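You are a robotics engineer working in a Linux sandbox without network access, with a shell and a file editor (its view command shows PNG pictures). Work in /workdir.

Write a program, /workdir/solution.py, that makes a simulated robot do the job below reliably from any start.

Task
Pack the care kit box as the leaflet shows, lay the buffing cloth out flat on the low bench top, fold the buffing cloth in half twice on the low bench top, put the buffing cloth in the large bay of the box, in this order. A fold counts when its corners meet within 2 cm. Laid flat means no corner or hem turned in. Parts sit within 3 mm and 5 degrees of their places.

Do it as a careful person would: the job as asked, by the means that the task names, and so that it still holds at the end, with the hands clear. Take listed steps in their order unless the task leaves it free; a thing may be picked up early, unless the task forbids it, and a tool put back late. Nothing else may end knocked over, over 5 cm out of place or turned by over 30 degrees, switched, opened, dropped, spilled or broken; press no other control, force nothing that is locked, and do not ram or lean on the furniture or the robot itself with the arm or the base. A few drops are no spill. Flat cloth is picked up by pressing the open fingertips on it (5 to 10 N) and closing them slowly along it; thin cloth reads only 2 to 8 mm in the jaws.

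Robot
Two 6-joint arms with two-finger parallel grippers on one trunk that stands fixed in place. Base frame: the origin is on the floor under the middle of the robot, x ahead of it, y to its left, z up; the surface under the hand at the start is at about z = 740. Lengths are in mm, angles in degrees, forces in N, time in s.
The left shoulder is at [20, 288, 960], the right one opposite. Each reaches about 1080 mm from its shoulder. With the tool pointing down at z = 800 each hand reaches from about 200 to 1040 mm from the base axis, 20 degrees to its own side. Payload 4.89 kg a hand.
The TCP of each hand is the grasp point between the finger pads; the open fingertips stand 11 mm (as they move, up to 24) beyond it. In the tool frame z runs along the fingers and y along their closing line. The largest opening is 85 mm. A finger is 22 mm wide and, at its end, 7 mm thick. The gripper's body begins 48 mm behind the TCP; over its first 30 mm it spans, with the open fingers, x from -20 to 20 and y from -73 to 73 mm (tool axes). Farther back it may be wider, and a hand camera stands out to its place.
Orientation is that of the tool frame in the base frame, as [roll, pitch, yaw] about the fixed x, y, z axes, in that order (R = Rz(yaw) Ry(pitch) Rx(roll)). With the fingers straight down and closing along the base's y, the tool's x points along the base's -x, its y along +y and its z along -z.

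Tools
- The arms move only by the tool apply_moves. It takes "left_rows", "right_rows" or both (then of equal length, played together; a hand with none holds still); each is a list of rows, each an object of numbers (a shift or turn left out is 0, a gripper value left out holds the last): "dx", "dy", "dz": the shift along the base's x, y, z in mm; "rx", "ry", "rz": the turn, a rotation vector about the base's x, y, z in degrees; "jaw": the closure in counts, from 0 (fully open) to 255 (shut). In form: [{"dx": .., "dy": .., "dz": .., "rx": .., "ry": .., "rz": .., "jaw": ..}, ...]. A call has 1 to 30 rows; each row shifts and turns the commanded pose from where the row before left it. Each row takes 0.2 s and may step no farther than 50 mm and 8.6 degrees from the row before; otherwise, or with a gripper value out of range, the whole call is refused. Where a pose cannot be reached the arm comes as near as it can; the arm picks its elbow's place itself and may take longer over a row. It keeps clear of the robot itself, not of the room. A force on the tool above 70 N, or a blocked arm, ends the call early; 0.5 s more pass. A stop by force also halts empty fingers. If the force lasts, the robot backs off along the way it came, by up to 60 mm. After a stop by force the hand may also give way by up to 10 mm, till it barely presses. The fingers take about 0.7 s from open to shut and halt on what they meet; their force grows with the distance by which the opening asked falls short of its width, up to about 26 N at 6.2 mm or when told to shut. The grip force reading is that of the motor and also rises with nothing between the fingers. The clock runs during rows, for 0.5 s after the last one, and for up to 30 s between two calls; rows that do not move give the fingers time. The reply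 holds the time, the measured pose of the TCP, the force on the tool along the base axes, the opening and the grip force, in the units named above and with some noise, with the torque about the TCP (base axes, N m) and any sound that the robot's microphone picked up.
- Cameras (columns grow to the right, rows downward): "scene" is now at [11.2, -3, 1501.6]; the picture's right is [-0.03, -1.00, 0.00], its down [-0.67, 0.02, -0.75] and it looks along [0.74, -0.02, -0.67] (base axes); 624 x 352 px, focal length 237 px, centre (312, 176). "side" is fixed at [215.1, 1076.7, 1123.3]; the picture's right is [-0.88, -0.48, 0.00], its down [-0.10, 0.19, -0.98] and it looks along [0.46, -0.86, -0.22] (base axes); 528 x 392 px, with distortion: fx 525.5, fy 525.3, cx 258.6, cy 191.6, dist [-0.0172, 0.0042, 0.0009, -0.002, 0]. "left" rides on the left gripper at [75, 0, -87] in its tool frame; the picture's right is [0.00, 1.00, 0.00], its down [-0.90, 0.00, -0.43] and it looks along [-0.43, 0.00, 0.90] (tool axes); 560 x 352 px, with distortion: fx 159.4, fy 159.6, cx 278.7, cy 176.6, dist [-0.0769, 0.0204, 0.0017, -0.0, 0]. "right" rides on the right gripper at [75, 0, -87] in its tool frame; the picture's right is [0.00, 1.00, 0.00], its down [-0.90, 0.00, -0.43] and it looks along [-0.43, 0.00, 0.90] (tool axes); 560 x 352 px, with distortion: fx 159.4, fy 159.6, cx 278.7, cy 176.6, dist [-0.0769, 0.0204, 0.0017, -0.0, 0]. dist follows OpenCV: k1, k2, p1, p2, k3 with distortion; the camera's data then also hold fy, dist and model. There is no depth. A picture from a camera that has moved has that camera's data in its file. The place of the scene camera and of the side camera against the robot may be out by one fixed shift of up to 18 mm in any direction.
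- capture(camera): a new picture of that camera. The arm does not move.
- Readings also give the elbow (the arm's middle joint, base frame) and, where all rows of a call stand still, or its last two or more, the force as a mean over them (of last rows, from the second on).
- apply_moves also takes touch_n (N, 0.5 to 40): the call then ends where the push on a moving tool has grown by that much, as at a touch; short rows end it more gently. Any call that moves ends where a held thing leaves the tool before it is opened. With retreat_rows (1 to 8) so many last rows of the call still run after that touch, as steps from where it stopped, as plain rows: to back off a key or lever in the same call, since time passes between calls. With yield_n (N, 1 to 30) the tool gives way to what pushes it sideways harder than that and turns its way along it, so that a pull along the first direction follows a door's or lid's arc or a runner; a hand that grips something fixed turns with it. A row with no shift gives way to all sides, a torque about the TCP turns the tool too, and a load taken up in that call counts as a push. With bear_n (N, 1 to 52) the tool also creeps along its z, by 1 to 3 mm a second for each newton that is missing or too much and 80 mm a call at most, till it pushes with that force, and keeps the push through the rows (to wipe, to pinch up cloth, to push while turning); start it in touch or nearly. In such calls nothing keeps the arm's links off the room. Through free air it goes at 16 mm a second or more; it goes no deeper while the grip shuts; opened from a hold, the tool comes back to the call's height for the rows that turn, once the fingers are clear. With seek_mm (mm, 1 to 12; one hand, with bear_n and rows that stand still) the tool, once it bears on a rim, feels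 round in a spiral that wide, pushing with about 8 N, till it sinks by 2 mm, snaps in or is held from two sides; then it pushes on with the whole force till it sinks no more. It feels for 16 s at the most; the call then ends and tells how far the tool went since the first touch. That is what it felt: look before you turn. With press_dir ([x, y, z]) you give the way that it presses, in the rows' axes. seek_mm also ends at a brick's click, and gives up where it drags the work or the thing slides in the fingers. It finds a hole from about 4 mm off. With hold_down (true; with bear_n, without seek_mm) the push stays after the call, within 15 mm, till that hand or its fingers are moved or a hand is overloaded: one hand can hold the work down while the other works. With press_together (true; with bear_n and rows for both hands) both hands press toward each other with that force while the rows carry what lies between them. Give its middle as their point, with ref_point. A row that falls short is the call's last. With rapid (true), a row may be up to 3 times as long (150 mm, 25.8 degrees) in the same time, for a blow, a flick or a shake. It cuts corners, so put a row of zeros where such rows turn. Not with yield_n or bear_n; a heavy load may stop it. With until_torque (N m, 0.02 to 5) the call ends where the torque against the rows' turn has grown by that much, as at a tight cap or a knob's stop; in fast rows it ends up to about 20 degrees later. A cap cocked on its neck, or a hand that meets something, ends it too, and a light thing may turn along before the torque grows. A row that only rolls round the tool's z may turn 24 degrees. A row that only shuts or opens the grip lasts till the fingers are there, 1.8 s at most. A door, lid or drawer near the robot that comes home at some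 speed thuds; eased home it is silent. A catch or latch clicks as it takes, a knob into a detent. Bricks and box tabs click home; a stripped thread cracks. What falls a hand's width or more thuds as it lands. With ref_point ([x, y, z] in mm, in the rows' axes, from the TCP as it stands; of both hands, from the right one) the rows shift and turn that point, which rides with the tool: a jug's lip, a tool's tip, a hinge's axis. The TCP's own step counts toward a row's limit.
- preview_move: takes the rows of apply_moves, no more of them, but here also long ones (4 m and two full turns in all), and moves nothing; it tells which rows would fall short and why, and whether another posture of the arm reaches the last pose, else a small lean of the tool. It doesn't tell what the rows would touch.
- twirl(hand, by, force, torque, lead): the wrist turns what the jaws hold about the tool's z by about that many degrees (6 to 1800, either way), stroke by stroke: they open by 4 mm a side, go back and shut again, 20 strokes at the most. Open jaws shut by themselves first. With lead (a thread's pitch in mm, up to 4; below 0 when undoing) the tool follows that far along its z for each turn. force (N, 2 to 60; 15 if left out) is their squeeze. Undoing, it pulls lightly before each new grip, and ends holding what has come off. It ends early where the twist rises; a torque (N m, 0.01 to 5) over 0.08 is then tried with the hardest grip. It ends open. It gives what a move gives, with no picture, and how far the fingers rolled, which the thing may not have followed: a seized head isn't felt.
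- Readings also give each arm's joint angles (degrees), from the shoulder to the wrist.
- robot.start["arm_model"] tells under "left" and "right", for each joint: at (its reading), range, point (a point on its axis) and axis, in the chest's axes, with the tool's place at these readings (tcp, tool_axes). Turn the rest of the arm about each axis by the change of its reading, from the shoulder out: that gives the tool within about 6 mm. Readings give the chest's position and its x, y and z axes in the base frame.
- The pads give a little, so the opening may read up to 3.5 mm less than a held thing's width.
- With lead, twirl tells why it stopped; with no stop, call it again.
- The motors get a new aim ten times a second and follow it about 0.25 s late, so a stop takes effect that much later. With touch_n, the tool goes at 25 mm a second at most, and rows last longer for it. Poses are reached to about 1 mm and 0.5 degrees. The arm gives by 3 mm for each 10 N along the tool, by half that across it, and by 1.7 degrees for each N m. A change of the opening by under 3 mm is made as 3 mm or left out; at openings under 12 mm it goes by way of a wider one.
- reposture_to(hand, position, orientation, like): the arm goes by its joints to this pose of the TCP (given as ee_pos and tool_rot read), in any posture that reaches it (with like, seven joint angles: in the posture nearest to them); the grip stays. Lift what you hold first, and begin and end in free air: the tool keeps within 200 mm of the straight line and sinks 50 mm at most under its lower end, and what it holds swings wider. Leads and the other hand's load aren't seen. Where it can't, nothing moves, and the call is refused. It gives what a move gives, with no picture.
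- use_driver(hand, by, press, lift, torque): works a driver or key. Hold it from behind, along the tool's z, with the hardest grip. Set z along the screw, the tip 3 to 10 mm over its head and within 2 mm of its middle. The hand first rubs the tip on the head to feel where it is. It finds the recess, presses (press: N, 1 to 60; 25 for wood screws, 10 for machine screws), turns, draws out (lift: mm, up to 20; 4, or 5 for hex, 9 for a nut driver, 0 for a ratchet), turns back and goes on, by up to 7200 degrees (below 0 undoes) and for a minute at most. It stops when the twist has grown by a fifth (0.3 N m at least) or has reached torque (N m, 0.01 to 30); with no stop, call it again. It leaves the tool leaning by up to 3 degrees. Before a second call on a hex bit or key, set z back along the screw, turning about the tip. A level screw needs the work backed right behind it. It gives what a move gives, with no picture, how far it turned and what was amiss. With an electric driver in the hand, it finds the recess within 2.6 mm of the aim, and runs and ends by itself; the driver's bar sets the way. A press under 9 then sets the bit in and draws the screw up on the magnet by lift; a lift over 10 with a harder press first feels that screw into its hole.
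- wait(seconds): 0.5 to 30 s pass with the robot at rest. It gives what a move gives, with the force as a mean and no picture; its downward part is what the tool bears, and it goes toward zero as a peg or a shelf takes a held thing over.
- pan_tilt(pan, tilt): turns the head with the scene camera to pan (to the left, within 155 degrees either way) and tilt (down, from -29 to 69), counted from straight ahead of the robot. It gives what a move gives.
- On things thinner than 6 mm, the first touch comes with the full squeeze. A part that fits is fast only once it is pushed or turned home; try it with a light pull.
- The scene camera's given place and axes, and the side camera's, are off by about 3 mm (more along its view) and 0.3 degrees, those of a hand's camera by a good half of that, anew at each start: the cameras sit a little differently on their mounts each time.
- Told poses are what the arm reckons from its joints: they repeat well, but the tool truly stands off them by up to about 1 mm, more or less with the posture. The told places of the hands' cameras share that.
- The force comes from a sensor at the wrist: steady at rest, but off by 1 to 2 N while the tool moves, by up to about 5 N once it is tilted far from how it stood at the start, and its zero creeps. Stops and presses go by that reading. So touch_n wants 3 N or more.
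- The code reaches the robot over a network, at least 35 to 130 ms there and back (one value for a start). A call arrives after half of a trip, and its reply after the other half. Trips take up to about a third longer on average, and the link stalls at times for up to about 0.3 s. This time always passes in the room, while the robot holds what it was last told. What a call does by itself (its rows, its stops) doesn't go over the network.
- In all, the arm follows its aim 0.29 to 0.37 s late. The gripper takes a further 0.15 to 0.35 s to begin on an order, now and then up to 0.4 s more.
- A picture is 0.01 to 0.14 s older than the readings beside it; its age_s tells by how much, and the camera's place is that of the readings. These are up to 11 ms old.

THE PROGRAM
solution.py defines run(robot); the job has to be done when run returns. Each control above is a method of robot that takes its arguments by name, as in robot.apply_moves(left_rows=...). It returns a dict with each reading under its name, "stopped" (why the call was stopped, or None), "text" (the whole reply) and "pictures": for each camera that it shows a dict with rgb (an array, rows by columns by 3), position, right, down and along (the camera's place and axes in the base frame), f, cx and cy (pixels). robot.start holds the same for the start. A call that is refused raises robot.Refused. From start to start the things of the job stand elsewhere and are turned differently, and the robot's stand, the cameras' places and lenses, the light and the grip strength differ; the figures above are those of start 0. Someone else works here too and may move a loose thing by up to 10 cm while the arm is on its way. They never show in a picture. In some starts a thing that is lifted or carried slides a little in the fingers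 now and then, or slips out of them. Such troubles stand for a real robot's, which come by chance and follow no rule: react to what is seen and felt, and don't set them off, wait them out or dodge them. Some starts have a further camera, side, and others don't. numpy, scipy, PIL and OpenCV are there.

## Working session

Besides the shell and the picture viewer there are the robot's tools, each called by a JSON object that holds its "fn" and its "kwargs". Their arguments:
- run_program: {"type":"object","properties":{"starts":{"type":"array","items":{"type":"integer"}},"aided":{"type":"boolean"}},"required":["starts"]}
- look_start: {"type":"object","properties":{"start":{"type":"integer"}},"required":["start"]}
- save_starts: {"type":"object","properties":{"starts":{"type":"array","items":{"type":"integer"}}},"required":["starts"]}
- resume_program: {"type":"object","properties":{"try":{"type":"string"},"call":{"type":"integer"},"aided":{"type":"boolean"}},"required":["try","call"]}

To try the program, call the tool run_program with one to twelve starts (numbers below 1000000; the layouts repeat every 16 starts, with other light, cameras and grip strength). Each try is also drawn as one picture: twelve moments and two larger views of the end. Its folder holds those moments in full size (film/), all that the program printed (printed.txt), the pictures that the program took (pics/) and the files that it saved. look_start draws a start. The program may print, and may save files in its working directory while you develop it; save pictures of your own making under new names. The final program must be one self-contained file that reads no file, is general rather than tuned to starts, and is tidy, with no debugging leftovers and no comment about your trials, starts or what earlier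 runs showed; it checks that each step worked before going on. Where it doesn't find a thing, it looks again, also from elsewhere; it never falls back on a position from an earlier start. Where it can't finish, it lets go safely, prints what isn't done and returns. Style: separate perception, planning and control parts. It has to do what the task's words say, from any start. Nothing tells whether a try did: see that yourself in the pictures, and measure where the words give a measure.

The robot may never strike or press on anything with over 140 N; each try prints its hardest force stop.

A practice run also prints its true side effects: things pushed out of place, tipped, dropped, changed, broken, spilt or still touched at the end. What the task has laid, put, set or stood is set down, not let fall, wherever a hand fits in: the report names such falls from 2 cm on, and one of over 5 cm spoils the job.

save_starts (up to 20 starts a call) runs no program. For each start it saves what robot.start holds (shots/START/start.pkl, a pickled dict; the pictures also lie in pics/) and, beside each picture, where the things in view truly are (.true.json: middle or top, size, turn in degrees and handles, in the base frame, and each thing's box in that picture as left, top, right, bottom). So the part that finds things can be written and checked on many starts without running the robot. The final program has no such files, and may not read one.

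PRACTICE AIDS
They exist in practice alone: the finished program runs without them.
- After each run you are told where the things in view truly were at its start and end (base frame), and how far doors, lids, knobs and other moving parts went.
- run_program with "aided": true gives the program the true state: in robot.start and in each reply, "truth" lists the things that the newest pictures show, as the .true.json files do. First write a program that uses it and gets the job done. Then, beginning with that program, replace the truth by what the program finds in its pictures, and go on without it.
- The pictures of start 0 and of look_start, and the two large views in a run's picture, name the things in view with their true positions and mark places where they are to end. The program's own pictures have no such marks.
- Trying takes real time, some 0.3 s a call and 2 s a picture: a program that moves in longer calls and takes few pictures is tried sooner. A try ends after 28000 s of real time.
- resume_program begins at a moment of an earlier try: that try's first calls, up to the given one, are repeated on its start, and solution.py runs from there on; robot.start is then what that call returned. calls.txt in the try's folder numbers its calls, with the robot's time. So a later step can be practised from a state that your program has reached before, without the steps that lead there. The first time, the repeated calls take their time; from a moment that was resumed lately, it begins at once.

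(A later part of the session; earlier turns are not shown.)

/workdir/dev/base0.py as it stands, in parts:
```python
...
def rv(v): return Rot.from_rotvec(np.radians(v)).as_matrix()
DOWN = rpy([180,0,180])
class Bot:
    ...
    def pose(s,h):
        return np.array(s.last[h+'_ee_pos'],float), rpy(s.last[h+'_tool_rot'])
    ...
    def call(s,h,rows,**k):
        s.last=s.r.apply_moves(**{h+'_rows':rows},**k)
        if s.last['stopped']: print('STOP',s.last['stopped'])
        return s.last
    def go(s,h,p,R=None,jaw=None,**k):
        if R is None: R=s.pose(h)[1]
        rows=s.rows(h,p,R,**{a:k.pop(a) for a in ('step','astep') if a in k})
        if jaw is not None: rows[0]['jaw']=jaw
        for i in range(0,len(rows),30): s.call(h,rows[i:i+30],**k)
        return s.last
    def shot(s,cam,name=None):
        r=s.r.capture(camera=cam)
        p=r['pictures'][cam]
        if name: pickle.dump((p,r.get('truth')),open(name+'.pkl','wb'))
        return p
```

{"fn": "run_program", "kwargs": {"starts": [0], "aided": true}}

```text
start 0: the program ran to its end; ended at 15 s after 16 calls; force stops 0; side effects: none; picture: runs/002_start0/film.png
truly, at the start (base frame, mm): care kit box middle [812.0, 246.0, 756.0], turned 163.0 degrees; box divider middle [658.0, -471.0, 762.0], turned -105.0 degrees; well rack middle [750.0, -535.0, 767.0], turned -90.0 degrees; board oil bottle middle [959.0, -512.0, 794.0], turned 79.0 degrees; beeswax tin middle [847.0, -463.0, 769.0], turned 2.0 degrees; wax applicator middle [919.0, -368.0, 754.0], turned 153.0 degrees; sanding cork middle [904.0, -493.0, 776.0], turned -40.0 degrees; buffing cloth middle [836.0, -201.0, 757.0], its own corners [[710.0, -202.0, 743.0], [812.0, -231.0, 741.0], [938.0,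 -119.0, 741.0], [830.0, -276.0, 741.0]], 27% lying open; low bench top top [1010.0, -200.0, 740.0], turned -90.0 degrees; large bay of the box top [821.0, 276.0, 746.0], turned 163.0 degrees; care kit job board middle [805.0, -535.0, 750.0], turned -90.0 degrees
truly, at the end (base frame, mm): care kit box middle [812.0, 246.0, 756.0], turned 163.0 degrees; box divider middle [658.0, -471.0, 762.0], turned -105.0 degrees; well rack middle [750.0, -535.0, 767.0], turned -90.0 degrees; board oil bottle middle [959.0, -512.0, 794.0], turned 79.0 degrees; beeswax tin middle [847.0, -463.0, 769.0], turned 2.0 degrees; wax applicator middle [919.0, -368.0, 754.0], turned 153.0 degrees; sanding cork middle [904.0, -493.0, 776.0], turned -40.0 degrees; buffing cloth middle [836.0, -201.0, 757.0], its own corners [[710.0, -202.0, 743.0], [812.0, -231.0, 741.0], [938.0, -119.0, 741.0], [830.0, -276.0, 741.0]], 27% lying open; low bench top top [1010.0, -200.0, 740.0], turned -90.0 degrees; large bay of the box top [821.0, 276.0, 746.0], turned 163.0 degrees; care kit job board middle [805.0, -535.0, 750.0], turned -90.0 degrees; mdf backing board middle [1130.0, 350.0, 749.0], turned -90.0 degrees
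time_s: 1.5
left_ee_pos: [633.5, 104.5, 1021.2]
left_tool_rot: [180.0, 0.0, 180.0]
left_ft_force: [-0.1, -0.6, -0.1]
left_ft_torque: [0.08, -0.02, 0.0]
left_opening: 85.1
left_finger_force: 0.1
left_joint angles: [17.0, 22.0, 0.0, 81.4, 103.5, 90.0, 17.0]
left_elbow: [210.0, 367.0, 1354.1]
right_ee_pos: [699.7, -349.5, 1049.6]
right_tool_rot: [180.0, -0.2, -179.9]
right_ft_force: [-0.1, 0.5, -0.4]
right_ft_torque: [-0.04, -0.02, -0.01]
right_opening: 85.1
right_finger_force: 0.0
right_joint angles: [-5.7, 19.8, 0.0, 80.1, 99.8, 90.0, -5.8]
right_elbow: [204.0, -427.0, 1359.9]
right joints allow a turn about the tool's z of: [180.0, -170.0]
chest position: [-0.1, -0.0, 960.3]
chest axes: [[1.0, 0.0001, 0.0], [-0.0001, 1.0, -0.0001], [0.0, 0.0001, 1.0]]
head pan, tilt: [-1.8, 41.8]
dict_keys(['stopped', 'text', 'time_s', 'left_ee_pos', 'left_tool_rot', 'left_ft_force', 'left_ft_torque', 'left_opening', 'left_finger_force', 'left_joint angles', 'left_elbow', 'right_ee_pos', 'right_tool_rot', 'right_ft_force', 'right_ft_torque', 'right_opening', 'right_finger_force', 'right_joint angles', 'right_elbow', "right joints allow a turn about the tool's z of", 'chest position', 'chest axes', 'head pan, tilt', 'truth', 'pictures']) None
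time_s: 4.0
left_ee_pos: [633.5, 104.5, 1021.2]
left_tool_rot: [180.0, 0.0, 180.0]
left_ft_force: [0.1, 0.0, 0.0]
left_ft_torque: [0.0, 0.01, -0.01]
left_opening: 85.1
left_finger_force: 0.0
left_joint angles: [17.0, 22.0, 0.0, 81.4, 103.5, 90.0, 17.0]
left_elbow: [210.0, 367.0, 1354.1]
right_ee_pos: [1039.9, -300.5, 999.7]
right_tool_rot: [-180.0, 35.2, 179.9]
right_ft_force: [0.4, -2.0, 0.2]
right_ft_torque: [0.25, 0.06, 0.18]
right_opening: 85.1
right_finger_force: 0.1
right_joint angles: [-1.0, 59.4, 0.0, 35.9, 130.5, 89.5, -0.7]
right_elbow: [426.0, -419.0, 1176.1]
right joints allow a turn about the tool's z of: [170.0, -170.0]
chest position: [-0.1, -0.1, 960.3]
chest axes: [[1.0, 0.0001, 0.0], [-0.0001, 1.0, 0.0], [0.0, 0.0, 1.0]]
head pan, tilt: [-1.8, 41.8]
taken
24.348360300064087
```

```bash
cd /workdir; ls -R runs/002_start0 | head -60; cat runs/002_start0/calls.txt | cut -c1-200; cat > dev/mont.py <<'EOF'
import sys,cv2,numpy as np
# usage: mont.py out cols scale files...
out,cols,sc=sys.argv[1],int(sys.argv[2]),float(sys.argv[3])
ims=[]
for f in sys.argv[4:]:
    im=cv2.imread(f); im=cv2.resize(im,None,fx=sc,fy=sc,interpolation=cv2.INTER_CUBIC if sc>1 else cv2.INTER_AREA)
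    cv2.putText(im,'/'.join(f.split('/')[-3:])[-34:],(3,12),0,0.4,(0,0,255),1); ims.append(im)
H=max(i.shape[0] for i in ims);W=max(i.shape[1] for i in ims)
ims=[cv2.copyMakeBorder(i,0,H-i.shape[0],0,W-i.shape[1],0) for i in ims]
while len(ims)%cols: ims.append(np.zeros_like(ims[0]))
cv2.imwrite(out,np.vstack([np.hstack(ims[i:i+cols]) for i in range(0,len(ims),cols)]))
EOF
```

```text
runs/002_start0:
box0.pkl
box1.pkl
calls.txt
film
film.png
leaf0.pkl
leaf1.pkl
leaf2.pkl
parts0.pkl
parts1.pkl
pics
printed.txt
solution.py

runs/002_start0/film:
00_0s.png
01_0s.png
02_5s.png
03_5s.png
04_5s.png
05_11s.png
06_11s.png
07_15s.png
08_15s.png
09_15s.png
10_15s.png
11_15s.png

runs/002_start0/pics:
000_left.json
000_left.png
000_right.json
000_right.png
000_scene.json
000_scene.png
000_side.json
000_side.png
003_right.json
003_right.png
006_right.json
006_right.png
008_right.json
008_right.png
010_right.json
010_right.png
013_right.json
013_right.png
015_left.json
015_left.png
017_left.json
017_left.png
018_scene.json
018_scene.png
1 1.5 s apply_moves
2 4.0 s apply_moves
3 4.1 s capture
4 5.5 s apply_moves
5 5.5 s capture
6 7.1 s apply_moves
7 7.2 s capture
8 9.5 s apply_moves
9 9.6 s capture
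10 11.2 s apply_moves
11 11.2 s capture
12 13.4 s apply_moves
13 13.5 s capture
14 14.6 s apply_moves
15 14.7 s capture
16 14.8 s capture
```

```bash
cd /workdir; P=runs/002_start0/pics; python3 dev/mont.py pics/a.png 1 2 $P/003_right.png $P/006_right.png; python3 dev/mont.py pics/b.png 2 1.5 $P/010_right.png $P/013_right.png $P/015_left.png $P/017_left.png
```

```text
(no output)
```

View /workdir/pics/a.png

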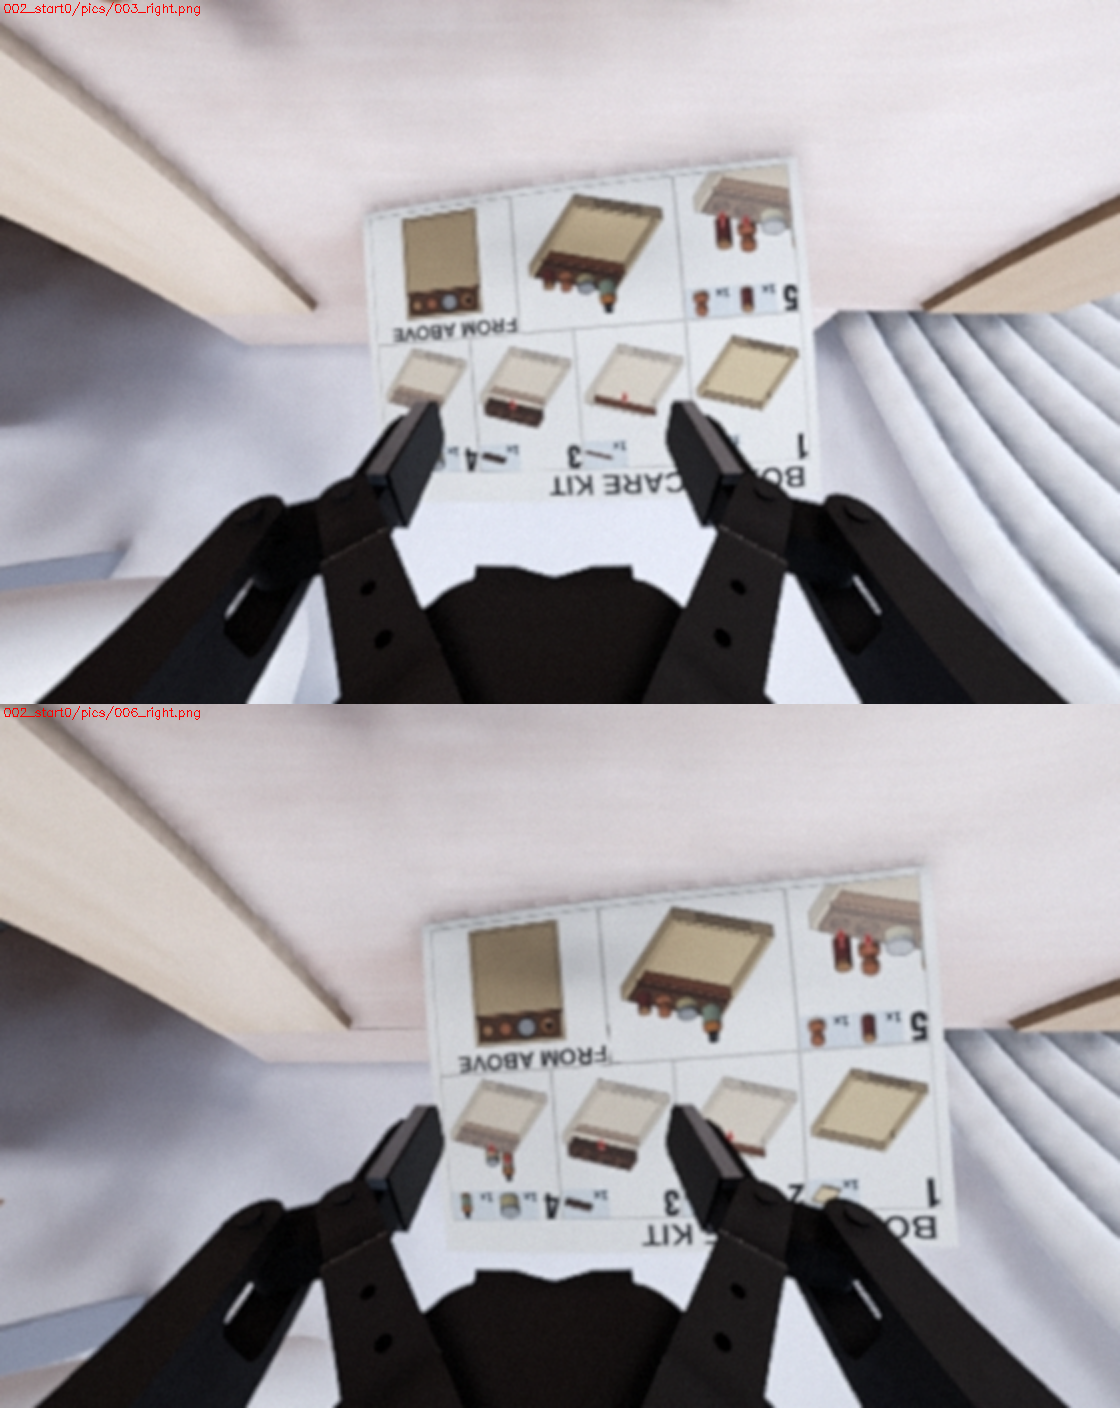

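View /workdir/pics/b.png

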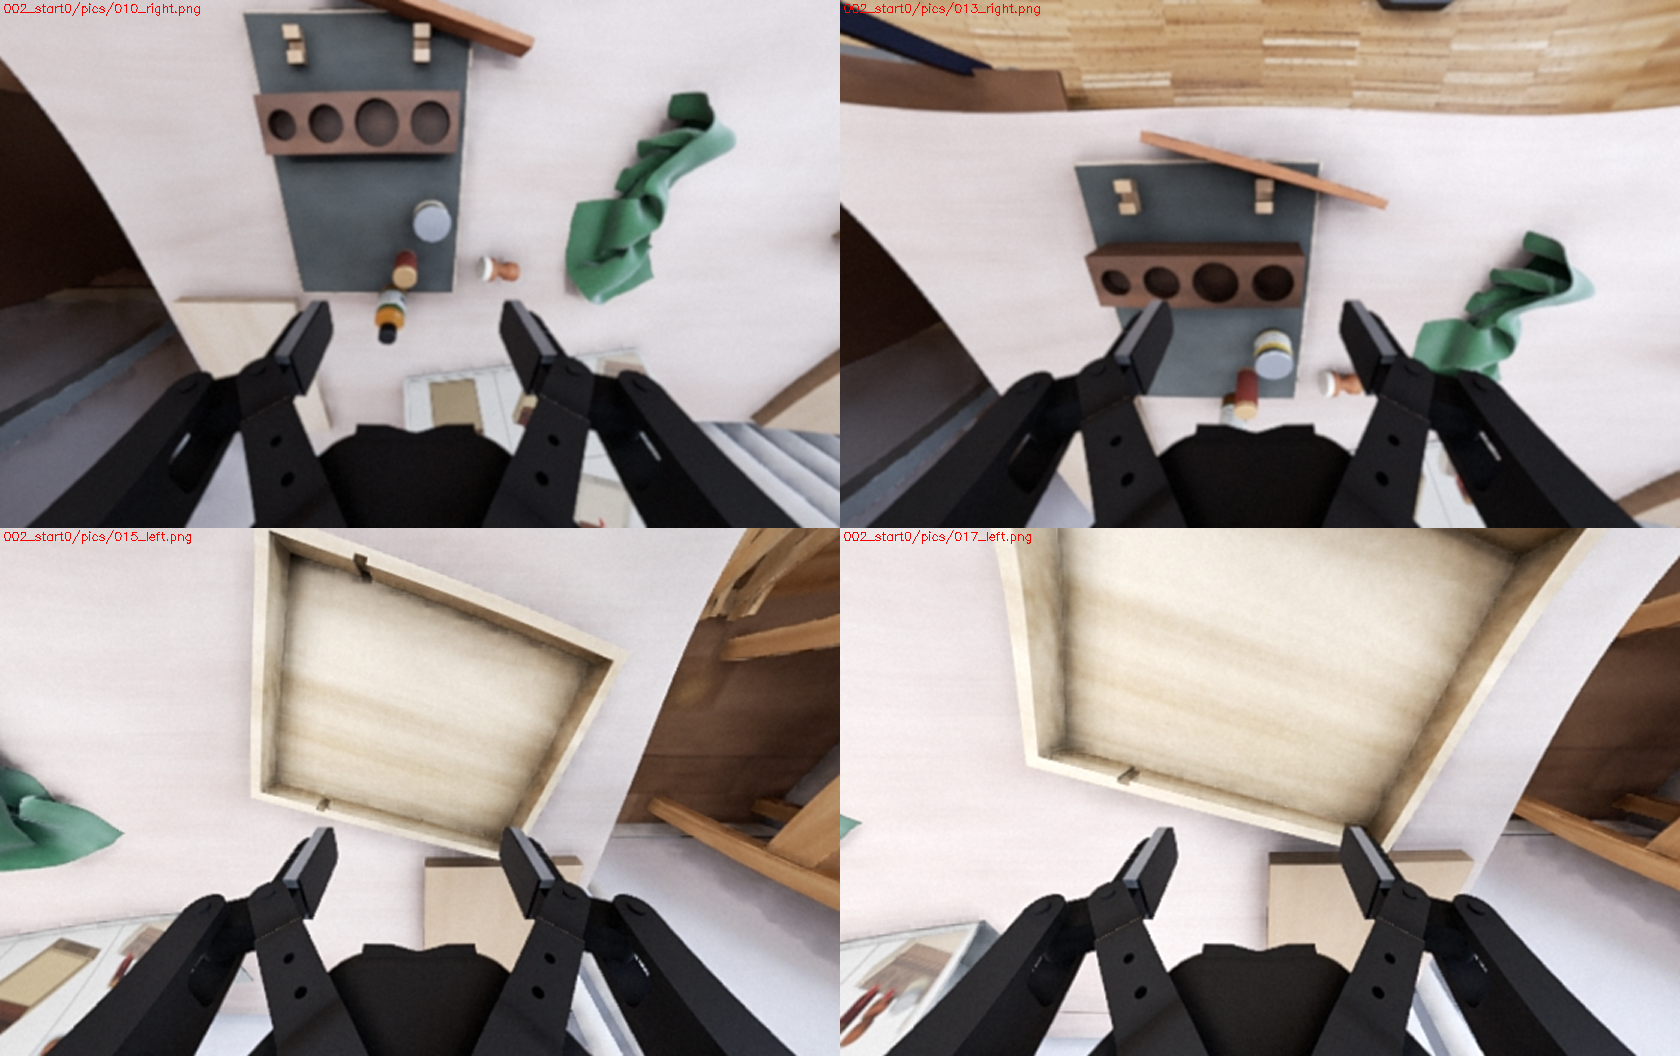

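```bash
cd /workdir; cat dev/base0.py - > solution.py <<'EOF'
def look(b,h,cam_pos,R,name):
    # put camera at cam_pos
    p=np.array(cam_pos,float)-R@np.array([75,0,-87.])
    b.go(h,p,R)
    print(name,p.round(),b.pose(h)[0])
    b.shot(h,name)
def run(robot):
    b=Bot(robot)
    R=rv([0,-35,0])@DOWN
    b.go('right',[700,-350,1050],DOWN)
    b.go('right',[1040,-300,1000],R)
    b.go('right',[1130,-300,900],R); print(b.pose('right'))
    b.shot('right','leaf0')
    b.go('right',[1120,-380,870],R); print(b.pose('right'))
    b.shot('right','leaf1')
    b.go('right',[1120,-220,870],R); print(b.pose('right'))
    b.shot('right','leaf2')
    b.go('right',[1050,-220,980],R)
    b.go('right',[800,-480,950],DOWN)
    b.go('right',[815,-535,830],DOWN)
    b.shot('right','rack0')
    b.go('right',[800,-535,805],DOWN)
    b.shot('right','rack1')
    b.go('right',[760,-500,830],DOWN)
    b.go('right',[700,-490,800],DOWN)
    b.shot('right','div1')
    b.go('right',[700,-490,860],DOWN)
    b.go('right',[900,-368,860],DOWN)
    b.go('right',[940,-368,800],DOWN)
    b.shot('right','app')
    b.go('right',[940,-368,900],DOWN)
    b.go('right',[960,-490,880],DOWN)
    b.shot('right','items')
    Rl=rv([0,0,-17])@DOWN
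    b.go('left',[850,246,880],Rl)
    b.go('left',[765,185,795],Rl)
    b.shot('left','slot0')
    b.go('left',[900,150,795],Rl)
    b.shot('left','slot1')
    b.go('left',[900,150,900],Rl)
    b.go('left',[850,230,900],Rl)
    b.shot('left','box')
EOF
```

```text
(no output)
```

{"fn": "run_program", "kwargs": {"starts": [0], "aided": true}}

```text
start 0: the program ran to its end; ended at 32 s after 32 calls; force stops 0; side effects: none; picture: runs/003_start0/film.png
truly, at the start (base frame, mm): care kit box middle [812.0, 246.0, 756.0], turned 163.0 degrees; box divider middle [658.0, -471.0, 762.0], turned -105.0 degrees; well rack middle [750.0, -535.0, 767.0], turned -90.0 degrees; board oil bottle middle [959.0, -512.0, 794.0], turned 79.0 degrees; beeswax tin middle [847.0, -463.0, 769.0], turned 2.0 degrees; wax applicator middle [919.0, -368.0, 754.0], turned 153.0 degrees; sanding cork middle [904.0, -493.0, 776.0], turned -40.0 degrees; buffing cloth middle [836.0, -201.0, 757.0], its own corners [[710.0, -202.0, 743.0], [812.0, -231.0, 741.0], [938.0, -119.0, 741.0], [830.0, -276.0, 741.0]], 27% lying open; low bench top top [1010.0, -200.0, 740.0], turned -90.0 degrees; large bay of the box top [821.0, 276.0, 746.0], turned 163.0 degrees; care kit job board middle [805.0, -535.0, 750.0], turned -90.0 degrees
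truly, at the end (base frame, mm): care kit box middle [812.0, 246.0, 756.0], turned 163.0 degrees; box divider middle [658.0, -471.0, 762.0], turned -105.0 degrees; well rack middle [750.0, -535.0, 767.0], turned -90.0 degrees; board oil bottle middle [959.0, -512.0, 794.0], turned 79.0 degrees; beeswax tin middle [847.0, -463.0, 769.0], turned 2.0 degrees; wax applicator middle [919.0, -368.0, 754.0], turned 153.0 degrees; sanding cork middle [904.0, -493.0, 776.0], turned -40.0 degrees; buffing cloth middle [836.0, -201.0, 757.0], its own corners [[710.0, -202.0, 743.0], [812.0, -231.0, 741.0], [938.0, -119.0, 741.0], [830.0, -276.0, 741.0]], 27% lying open; low bench top top [1010.0, -200.0, 740.0], turned -90.0 degrees; large bay of the box top [821.0, 276.0, 746.0], turned 163.0 degrees; care kit job board middle [805.0, -535.0, 750.0], turned -90.0 degrees; care kit leaflet middle [1203.0, -281.0, 873.0], turned -82.0 degrees; birch glue caul middle [1130.0, -750.0, 749.0], turned -90.0 degrees; mdf backing board middle [1130.0, 350.0, 749.0], turned -90.0 degrees
(array([1091. , -300.9,  941.5]), array([[-0.81714365,  0.00127287,  0.57643268],
       [-0.00142619,  0.99999004, -0.00422991],
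       [-0.57643232, -0.00427854, -0.8171337 ]]))
(array([1095.9, -319.2,  925.8]), array([[-8.16136347e-01,  2.71778729e-04,  5.77859316e-01],
       [-1.42442809e-03,  9.99995905e-01, -2.48210094e-03],
       [-5.77857624e-01, -2.84885183e-03, -8.16132618e-01]]))
(array([1095.9, -310.5,  920.5]), array([[-8.15126554e-01,  2.76747832e-04,  5.79282853e-01],
       [-1.42266566e-03,  9.99995914e-01, -2.47961640e-03],
       [-5.79281172e-01, -2.84532699e-03, -8.15122830e-01]]))
```

```bash
cd /workdir; P=runs/003_start0/pics; ls $P/*.png; F=($(ls $P/*.png | tail -11)); python3 - <<EOF
import cv2
im=cv2.imread('${F[1]}'); im=cv2.rotate(im,cv2.ROTATE_180)[60:330,100:460]
cv2.imwrite('pics/a.png',cv2.resize(im,None,fx=3.5,fy=3.5,interpolation=cv2.INTER_CUBIC))
EOF
python3 dev/mont.py pics/b.png 2 1.4 ${F[@]:3:8}
```

```text
runs/003_start0/pics/000_left.png
runs/003_start0/pics/000_right.png
runs/003_start0/pics/000_scene.png
runs/003_start0/pics/000_side.png
runs/003_start0/pics/005_right.png
runs/003_start0/pics/007_right.png
runs/003_start0/pics/009_right.png
runs/003_start0/pics/014_right.png
runs/003_start0/pics/016_right.png
runs/003_start0/pics/019_right.png
runs/003_start0/pics/024_right.png
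runs/003_start0/pics/028_right.png
runs/003_start0/pics/031_left.png
runs/003_start0/pics/034_left.png
runs/003_start0/pics/037_left.png
```

View /workdir/pics/a.png

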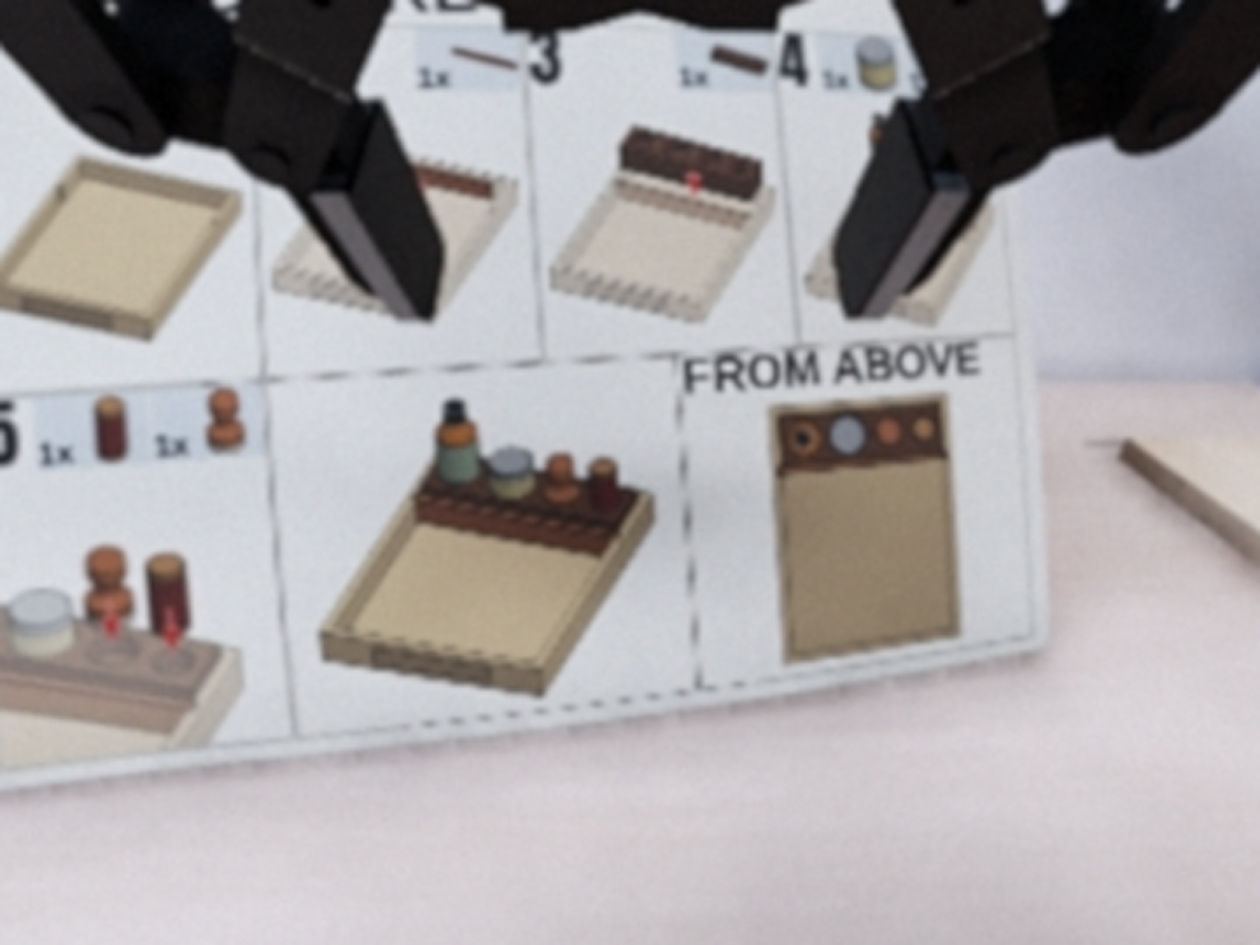

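View /workdir/pics/b.png

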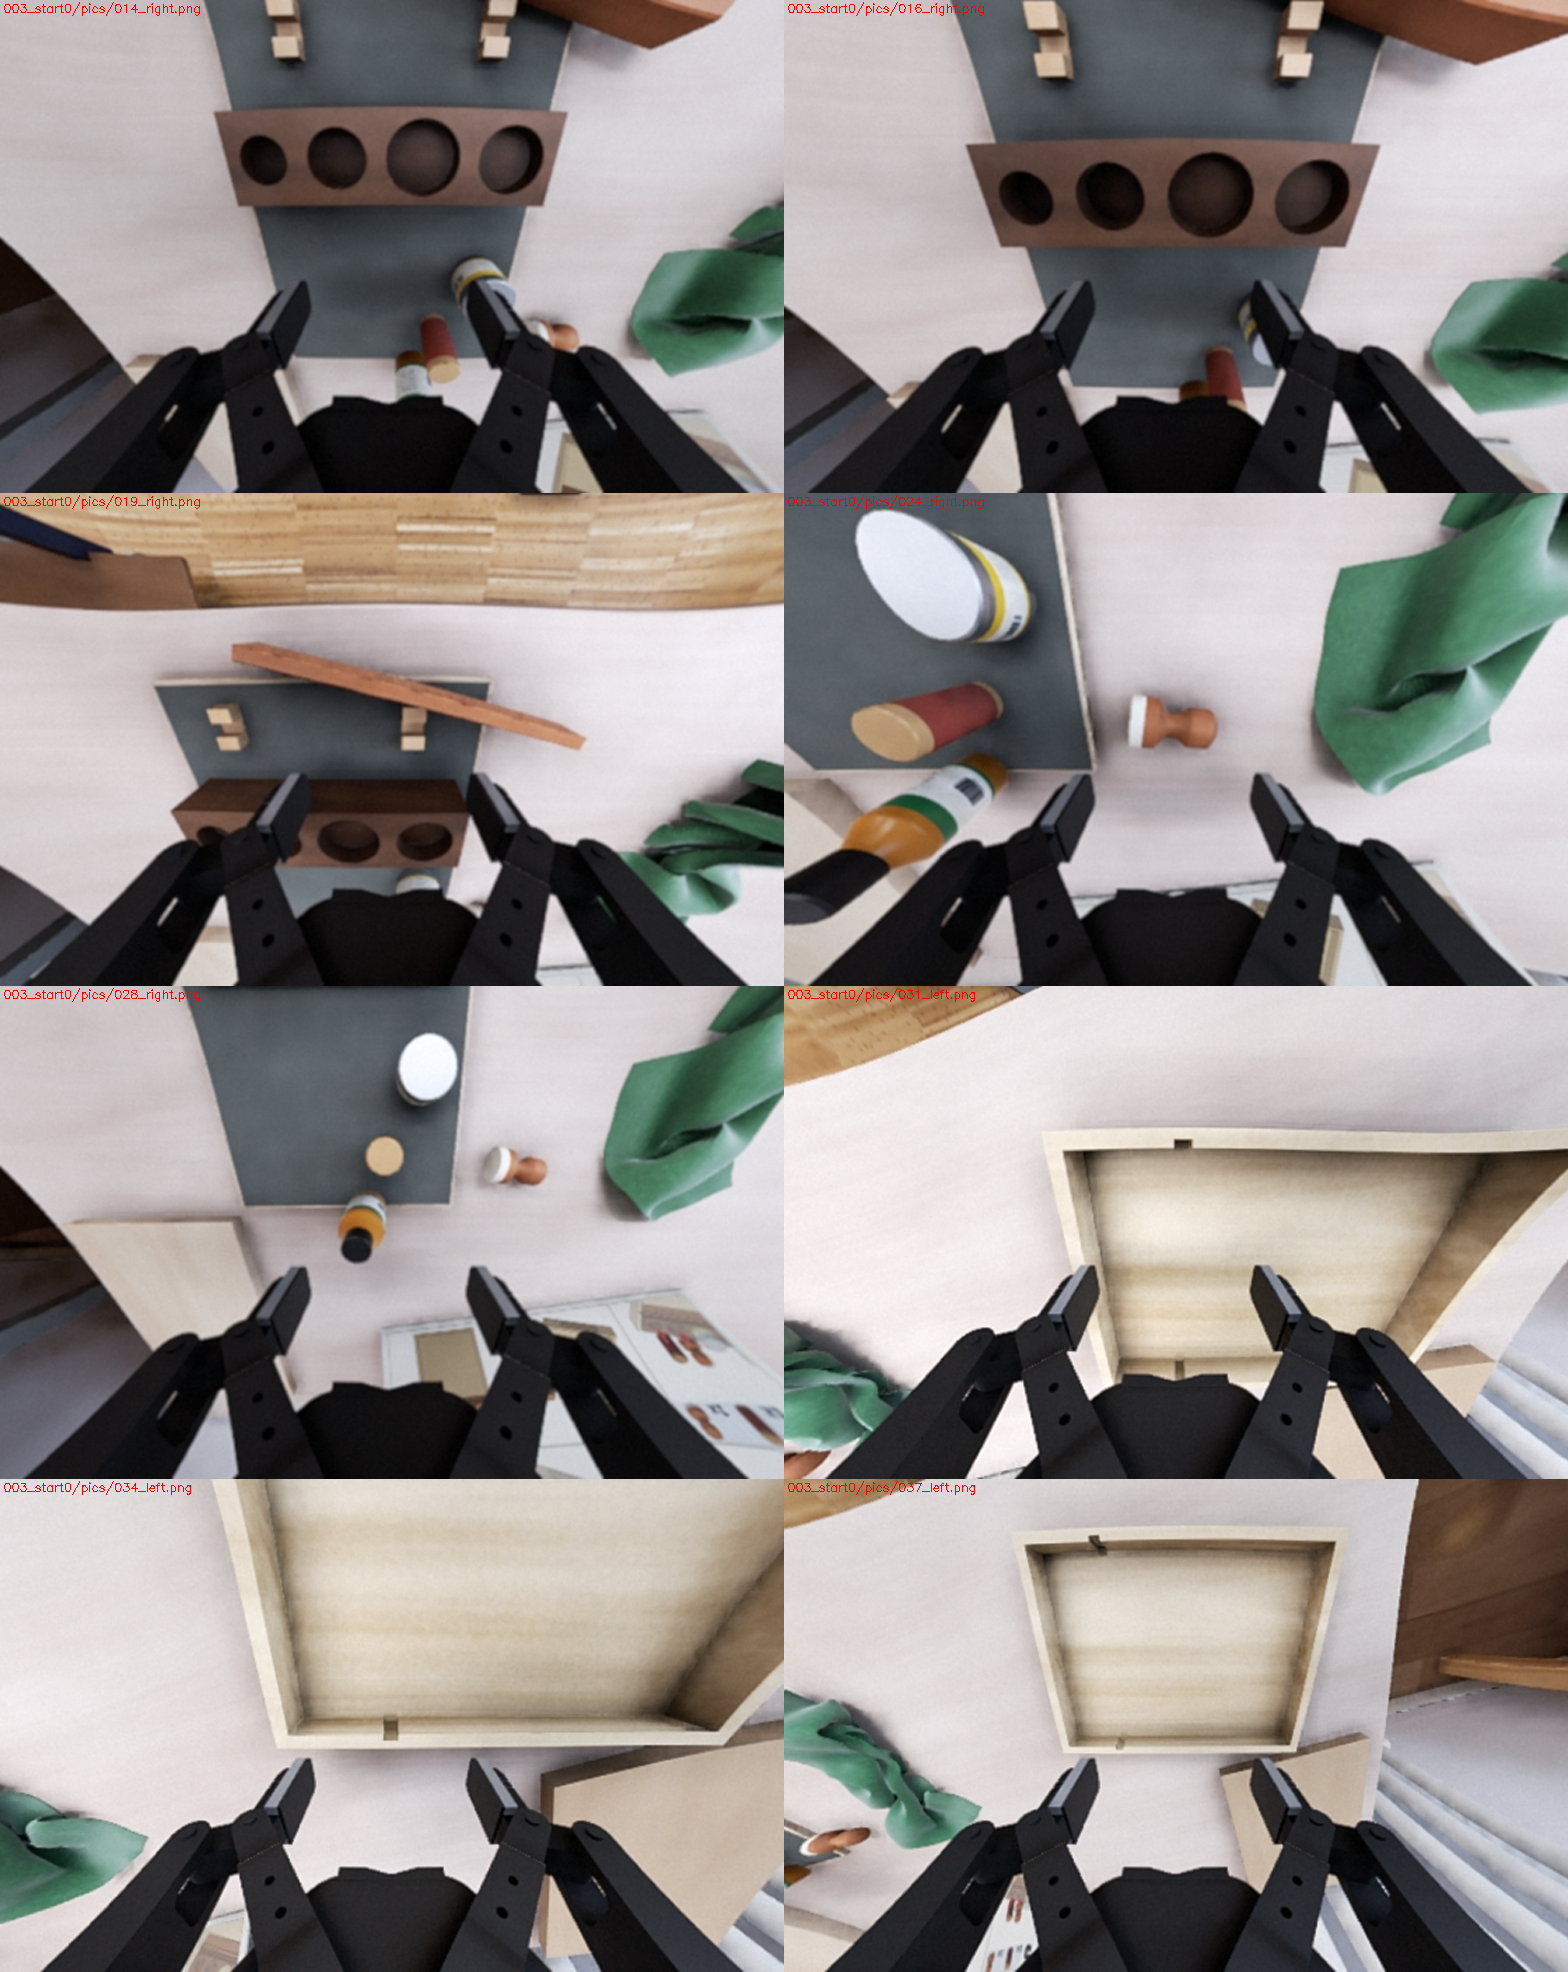

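```bash
cd /workdir; cat >> dev/base0.py <<'EOF'
    def cloth(s,tag=''):
        r=s.r.capture(camera='scene')
        for t in r.get('truth') or []:
            if 'cloth' in t['name']:
                print(tag,'t',r['time_s'],{k:v for k,v in t.items() if k not in('name','box')}); return t
    def jaw(s,h,j,n=1,**k):
        return s.call(h,[dict(jaw=j)]*n,**k)
    def st(s,h,tag=''):
        L=s.last; print(tag,'t',L['time_s'],L[h+'_ee_pos'],L[h+'_tool_rot'],'F',L[h+'_ft_force'],'open',L[h+'_opening'],L[h+'_finger_force'],'wall %.0f'%(time.time()-T0))
T0=time.time()
EOF
cat dev/base0.py - > solution.py <<'EOF'
def run(robot):
    b=Bot(robot); h='right'
    print(robot.start['truth'][:1])
    b.go(h,[850,-170,950],DOWN); b.shot(h,'c0')
    R=rv([0,-10,0])@DOWN
    b.go(h,[850,-170,850],DOWN); b.shot(h,'c1')
    b.go(h,[920,-135,780],R,jaw=130); b.st(h,'above'); b.shot(h,'c2')
    b.go(h,[920,-135,740],R,touch_n=4); b.st(h,'touch'); print(b.last['text'])
    b.call(h,[dict(jaw=int(j)) for j in np.linspace(140,255,10)]+[{}]*2,bear_n=7); b.st(h,'pinch'); print(b.last['text'])
    b.shot(h,'c3')
    b.go(h,[850,-160,900],DOWN,step=25); b.st(h,'lift'); b.cloth(); b.shot('side')
    b.go(h,[750,-100,1150],DOWN,step=25); b.st(h,'lift'); b.cloth(); b.shot('side')
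    robot.wait(seconds=2); b.cloth(); b.shot('side')
    for k in range(3):
        b.go(h,[750,-100,1150],rv([0,0,-45*(k+1)])@DOWN); b.st(h,'turn'); b.cloth(); b.shot('side')
EOF
```

```text
(no output)
```

{"fn": "run_program", "kwargs": {"starts": [0], "aided": true}}

```text
start 0: the program crashed; ended at 19 s after 11 calls; force stops 0; side effects: none; picture: runs/004_start0/film.png
truly, at the start (base frame, mm): care kit box middle [812.0, 246.0, 756.0], turned 163.0 degrees; box divider middle [658.0, -471.0, 762.0], turned -105.0 degrees; well rack middle [750.0, -535.0, 767.0], turned -90.0 degrees; board oil bottle middle [959.0, -512.0, 794.0], turned 79.0 degrees; beeswax tin middle [847.0, -463.0, 769.0], turned 2.0 degrees; wax applicator middle [919.0, -368.0, 754.0], turned 153.0 degrees; sanding cork middle [904.0, -493.0, 776.0], turned -40.0 degrees; buffing cloth middle [836.0, -201.0, 757.0], its own corners [[710.0, -202.0, 743.0], [812.0, -231.0, 741.0], [938.0, -119.0, 741.0], [830.0, -276.0, 741.0]], 27% lying open; low bench top top [1010.0, -200.0, 740.0], turned -90.0 degrees; large bay of the box top [821.0, 276.0, 746.0], turned 163.0 degrees; care kit job board middle [805.0, -535.0, 750.0], turned -90.0 degrees
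truly, at the end (base frame, mm): care kit box middle [812.0, 246.0, 756.0], turned 163.0 degrees; box divider middle [658.0, -471.0, 762.0], turned -105.0 degrees; well rack middle [750.0, -535.0, 767.0], turned -90.0 degrees; board oil bottle middle [959.0, -512.0, 794.0], turned 79.0 degrees; beeswax tin middle [847.0, -463.0, 769.0], turned 2.0 degrees; wax applicator middle [919.0, -368.0, 754.0], turned 153.0 degrees; sanding cork middle [904.0, -493.0, 776.0], turned -40.0 degrees; buffing cloth middle [837.0, -198.0, 756.0], its own corners [[711.0, -203.0, 744.0], [812.0, -231.0, 741.0], [937.0, -109.0, 741.0], [832.0, -278.0, 741.0]], 29% lying open; low bench top top [1010.0, -200.0, 740.0], turned -90.0 degrees; large bay of the box top [821.0, 276.0, 746.0], turned 163.0 degrees; care kit leaflet middle [1203.0, -281.0, 873.0], turned -82.0 degrees; care kit job board middle [805.0, -535.0, 750.0], turned -90.0 degrees
 -0.4]
left_ft_torque: [0.08, -0.02, 0.01]
left_opening: 85.1
left_finger_force: 0.0
left_joint angles: [17.0, 22.0, 0.0, 81.4, 103.4, 90.0, 17.0]
left_elbow: [210.0, 367.0, 1354.1]
right_ee_pos: [919.9, -135.0, 764.7]
right_tool_rot: [179.9, 9.8, 179.9]
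right_ft_force: [0.3, -0.4, 1.6]
right_ft_torque: [0.07, 0.02, 0.02]
right_opening: 41.3
right_finger_force: 0.2
right_joint angles: [10.3, 67.0, 0.0, 43.8, 120.5, 91.6, 10.2]
right_elbow: [444.0, -342.8, 1125.9]
right joints allow a turn about the tool's z of: [160.0, -180.0]
chest position: [-0.1, -0.1, 960.3]
chest axes: [[1.0, 0.0, 0.0], [0.0, 1.0, 0.0], [0.0, 0.0, 1.0]]
head pan, tilt: [-1.8, 41.8]
stopped in row 1 (right hand): the force on the tool changed by as much as was asked; the commanded pose now lies on the row's line, as far along as the tool got
pinch t 16.4 [921.0, -135.7, 765.9] [-180.0, 10.4, 179.8] F [1.1, -0.6, 6.8] open 0.0 1.7 wall 37
time_s: 16.4
left_ee_pos: [633.4, 104.6, 1021.3]
left_tool_rot: [180.0, 0.0, 180.0]
left_ft_force: [-0.1, -0.1, -0.4]
left_mean force: [-0.11, -0.24, -0.39]
left_ft_torque: [0.01, -0.01, 0.0]
left_opening: 85.1
left_finger_force: 0.0
left_joint angles: [17.0, 22.0, 0.0, 81.4, 103.4, 90.0, 17.0]
left_elbow: [210.0, 367.0, 1354.1]
right_ee_pos: [921.0, -135.7, 765.9]
right_tool_rot: [-180.0, 10.4, 179.8]
right_ft_force: [1.1, -0.6, 6.8]
right_mean force: [0.38, -0.92, 6.86]
right_ft_torque: [0.08, 0.0, 0.02]
right_opening: 0.0
right_finger_force: 1.7
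right_joint angles: [10.3, 66.9, 0.0, 44.1, 121.2, 91.9, 10.3]
right_elbow: [442.9, -343.0, 1126.9]
right joints allow a turn about the tool's z of: [160.0, -180.0]
chest position: [-0.3, -0.1, 960.3]
chest axes: [[1.0, 0.0, 0.0002], [0.0, 1.0, 0.0], [-0.0002, 0.0, 1.0]]
head pan, tilt: [-1.8, 41.8]
lift t 18.7 [849.5, -159.4, 896.3] [-179.9, -0.2, 179.8] F [-0.1, -0.1, -0.1] open 0.0 1.1 wall 43
Traceback (most recent call last):
  File "solution.py", line 52, in run
    b.go(h,[850,-160,900],DOWN,step=25); b.st(h,'lift'); b.cloth(); b.shot('side')
                                                         ~~~~~~~^^
  File "solution.py", line 36, in cloth
    print(tag,'t',r['time_s'],{k:v for k,v in t.items() if k not in('name','box')}); return t
                  ~^^^^^^^^^^
KeyError: 'time_s'
```

```bash
cd /workdir; P=runs/004_start0/pics; grep -v "^left\|^chest\|^head" runs/004_start0/printed.txt | head -12 | cut -c1-300; F=($(ls $P/*.png | tail -5)); python3 dev/mont.py pics/b.png 2 1.2 ${F[@]:0:4}
```

```text
[{'name': 'care kit box', 'centre': [812.0, 246.0, 756.0], 'size': [208.0, 270.0, 32.0], 'yaw': 163.0, 'tilt': 0, 'foot_top_z': [740.0, 772.0]}]
above t 5.9 [919.6, -134.8, 779.9] [-179.7, 9.8, 180.0] F [-0.3, -0.7, 0.1] open 41.3 0.1 wall 7
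STOP stopped in row 1 (right hand): the force on the tool changed by as much as was asked; the commanded pose now lies on the row's line, as far along as the tool got
touch t 7.7 [919.9, -135.0, 764.7] [179.9, 9.8, 179.9] F [0.3, -0.4, 1.6] open 41.3 0.2 wall 11
time_s: 7.7
right_ee_pos: [919.9, -135.0, 764.7]
right_tool_rot: [179.9, 9.8, 179.9]
right_ft_force: [0.3, -0.4, 1.6]
right_ft_torque: [0.07, 0.02, 0.02]
right_opening: 41.3
right_finger_force: 0.2
right_joint angles: [10.3, 67.0, 0.0, 43.8, 120.5, 91.6, 10.2]
```

View /workdir/pics/b.png

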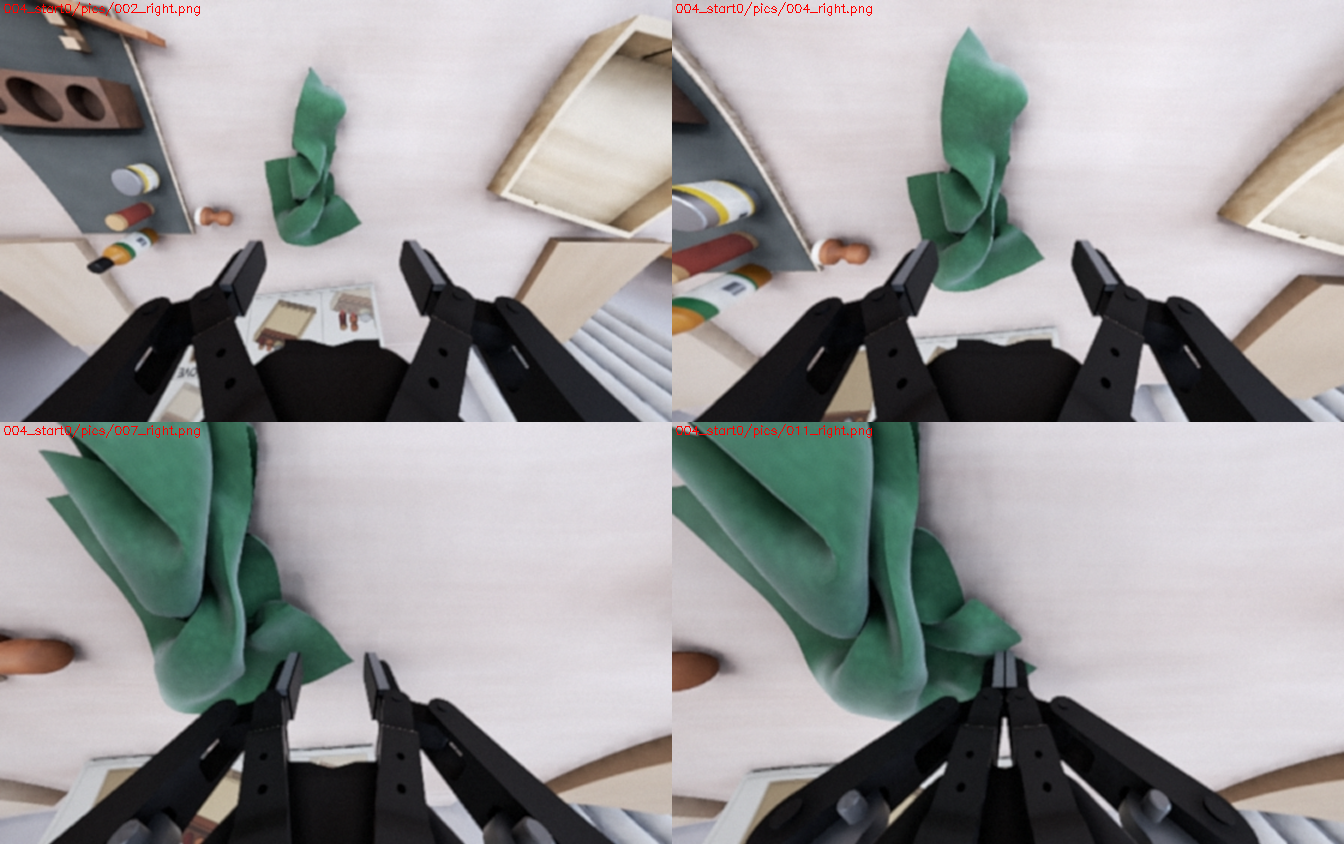

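```bash
cd /workdir; sed -i "s/print(tag,'t',r\['time_s'\],/print(tag,/" dev/base0.py
cat dev/base0.py - > solution.py <<'EOF'
def run(robot):
    b=Bot(robot); h='right'
    b.go(h,[730,-200,850],DOWN); 
    b.go(h,[728,-200,790],DOWN,jaw=60); b.st(h,'above'); b.shot(h,'c2')
    b.go(h,[728,-200,740],DOWN,touch_n=4); b.st(h,'touch')
    b.call(h,[dict(jaw=int(j)) for j in np.linspace(100,255,4)]+[{}]*2,bear_n=6); b.st(h,'pinch')
    b.shot(h,'c3')
    b.go(h,[760,-200,900],DOWN,step=25); b.st(h,'lift'); b.cloth(); b.shot('side')
    b.go(h,[700,-50,1200],DOWN,step=25); b.st(h,'lift'); b.cloth(); b.shot('side')
    robot.wait(seconds=2); b.cloth(); b.shot('side')
    for k in range(3):
        b.go(h,[700,-50,1200],rv([0,0,-45*(k+1)])@DOWN); b.st(h,'turn'); b.cloth(); b.shot('side')
EOF
```

```text
(no output)
```

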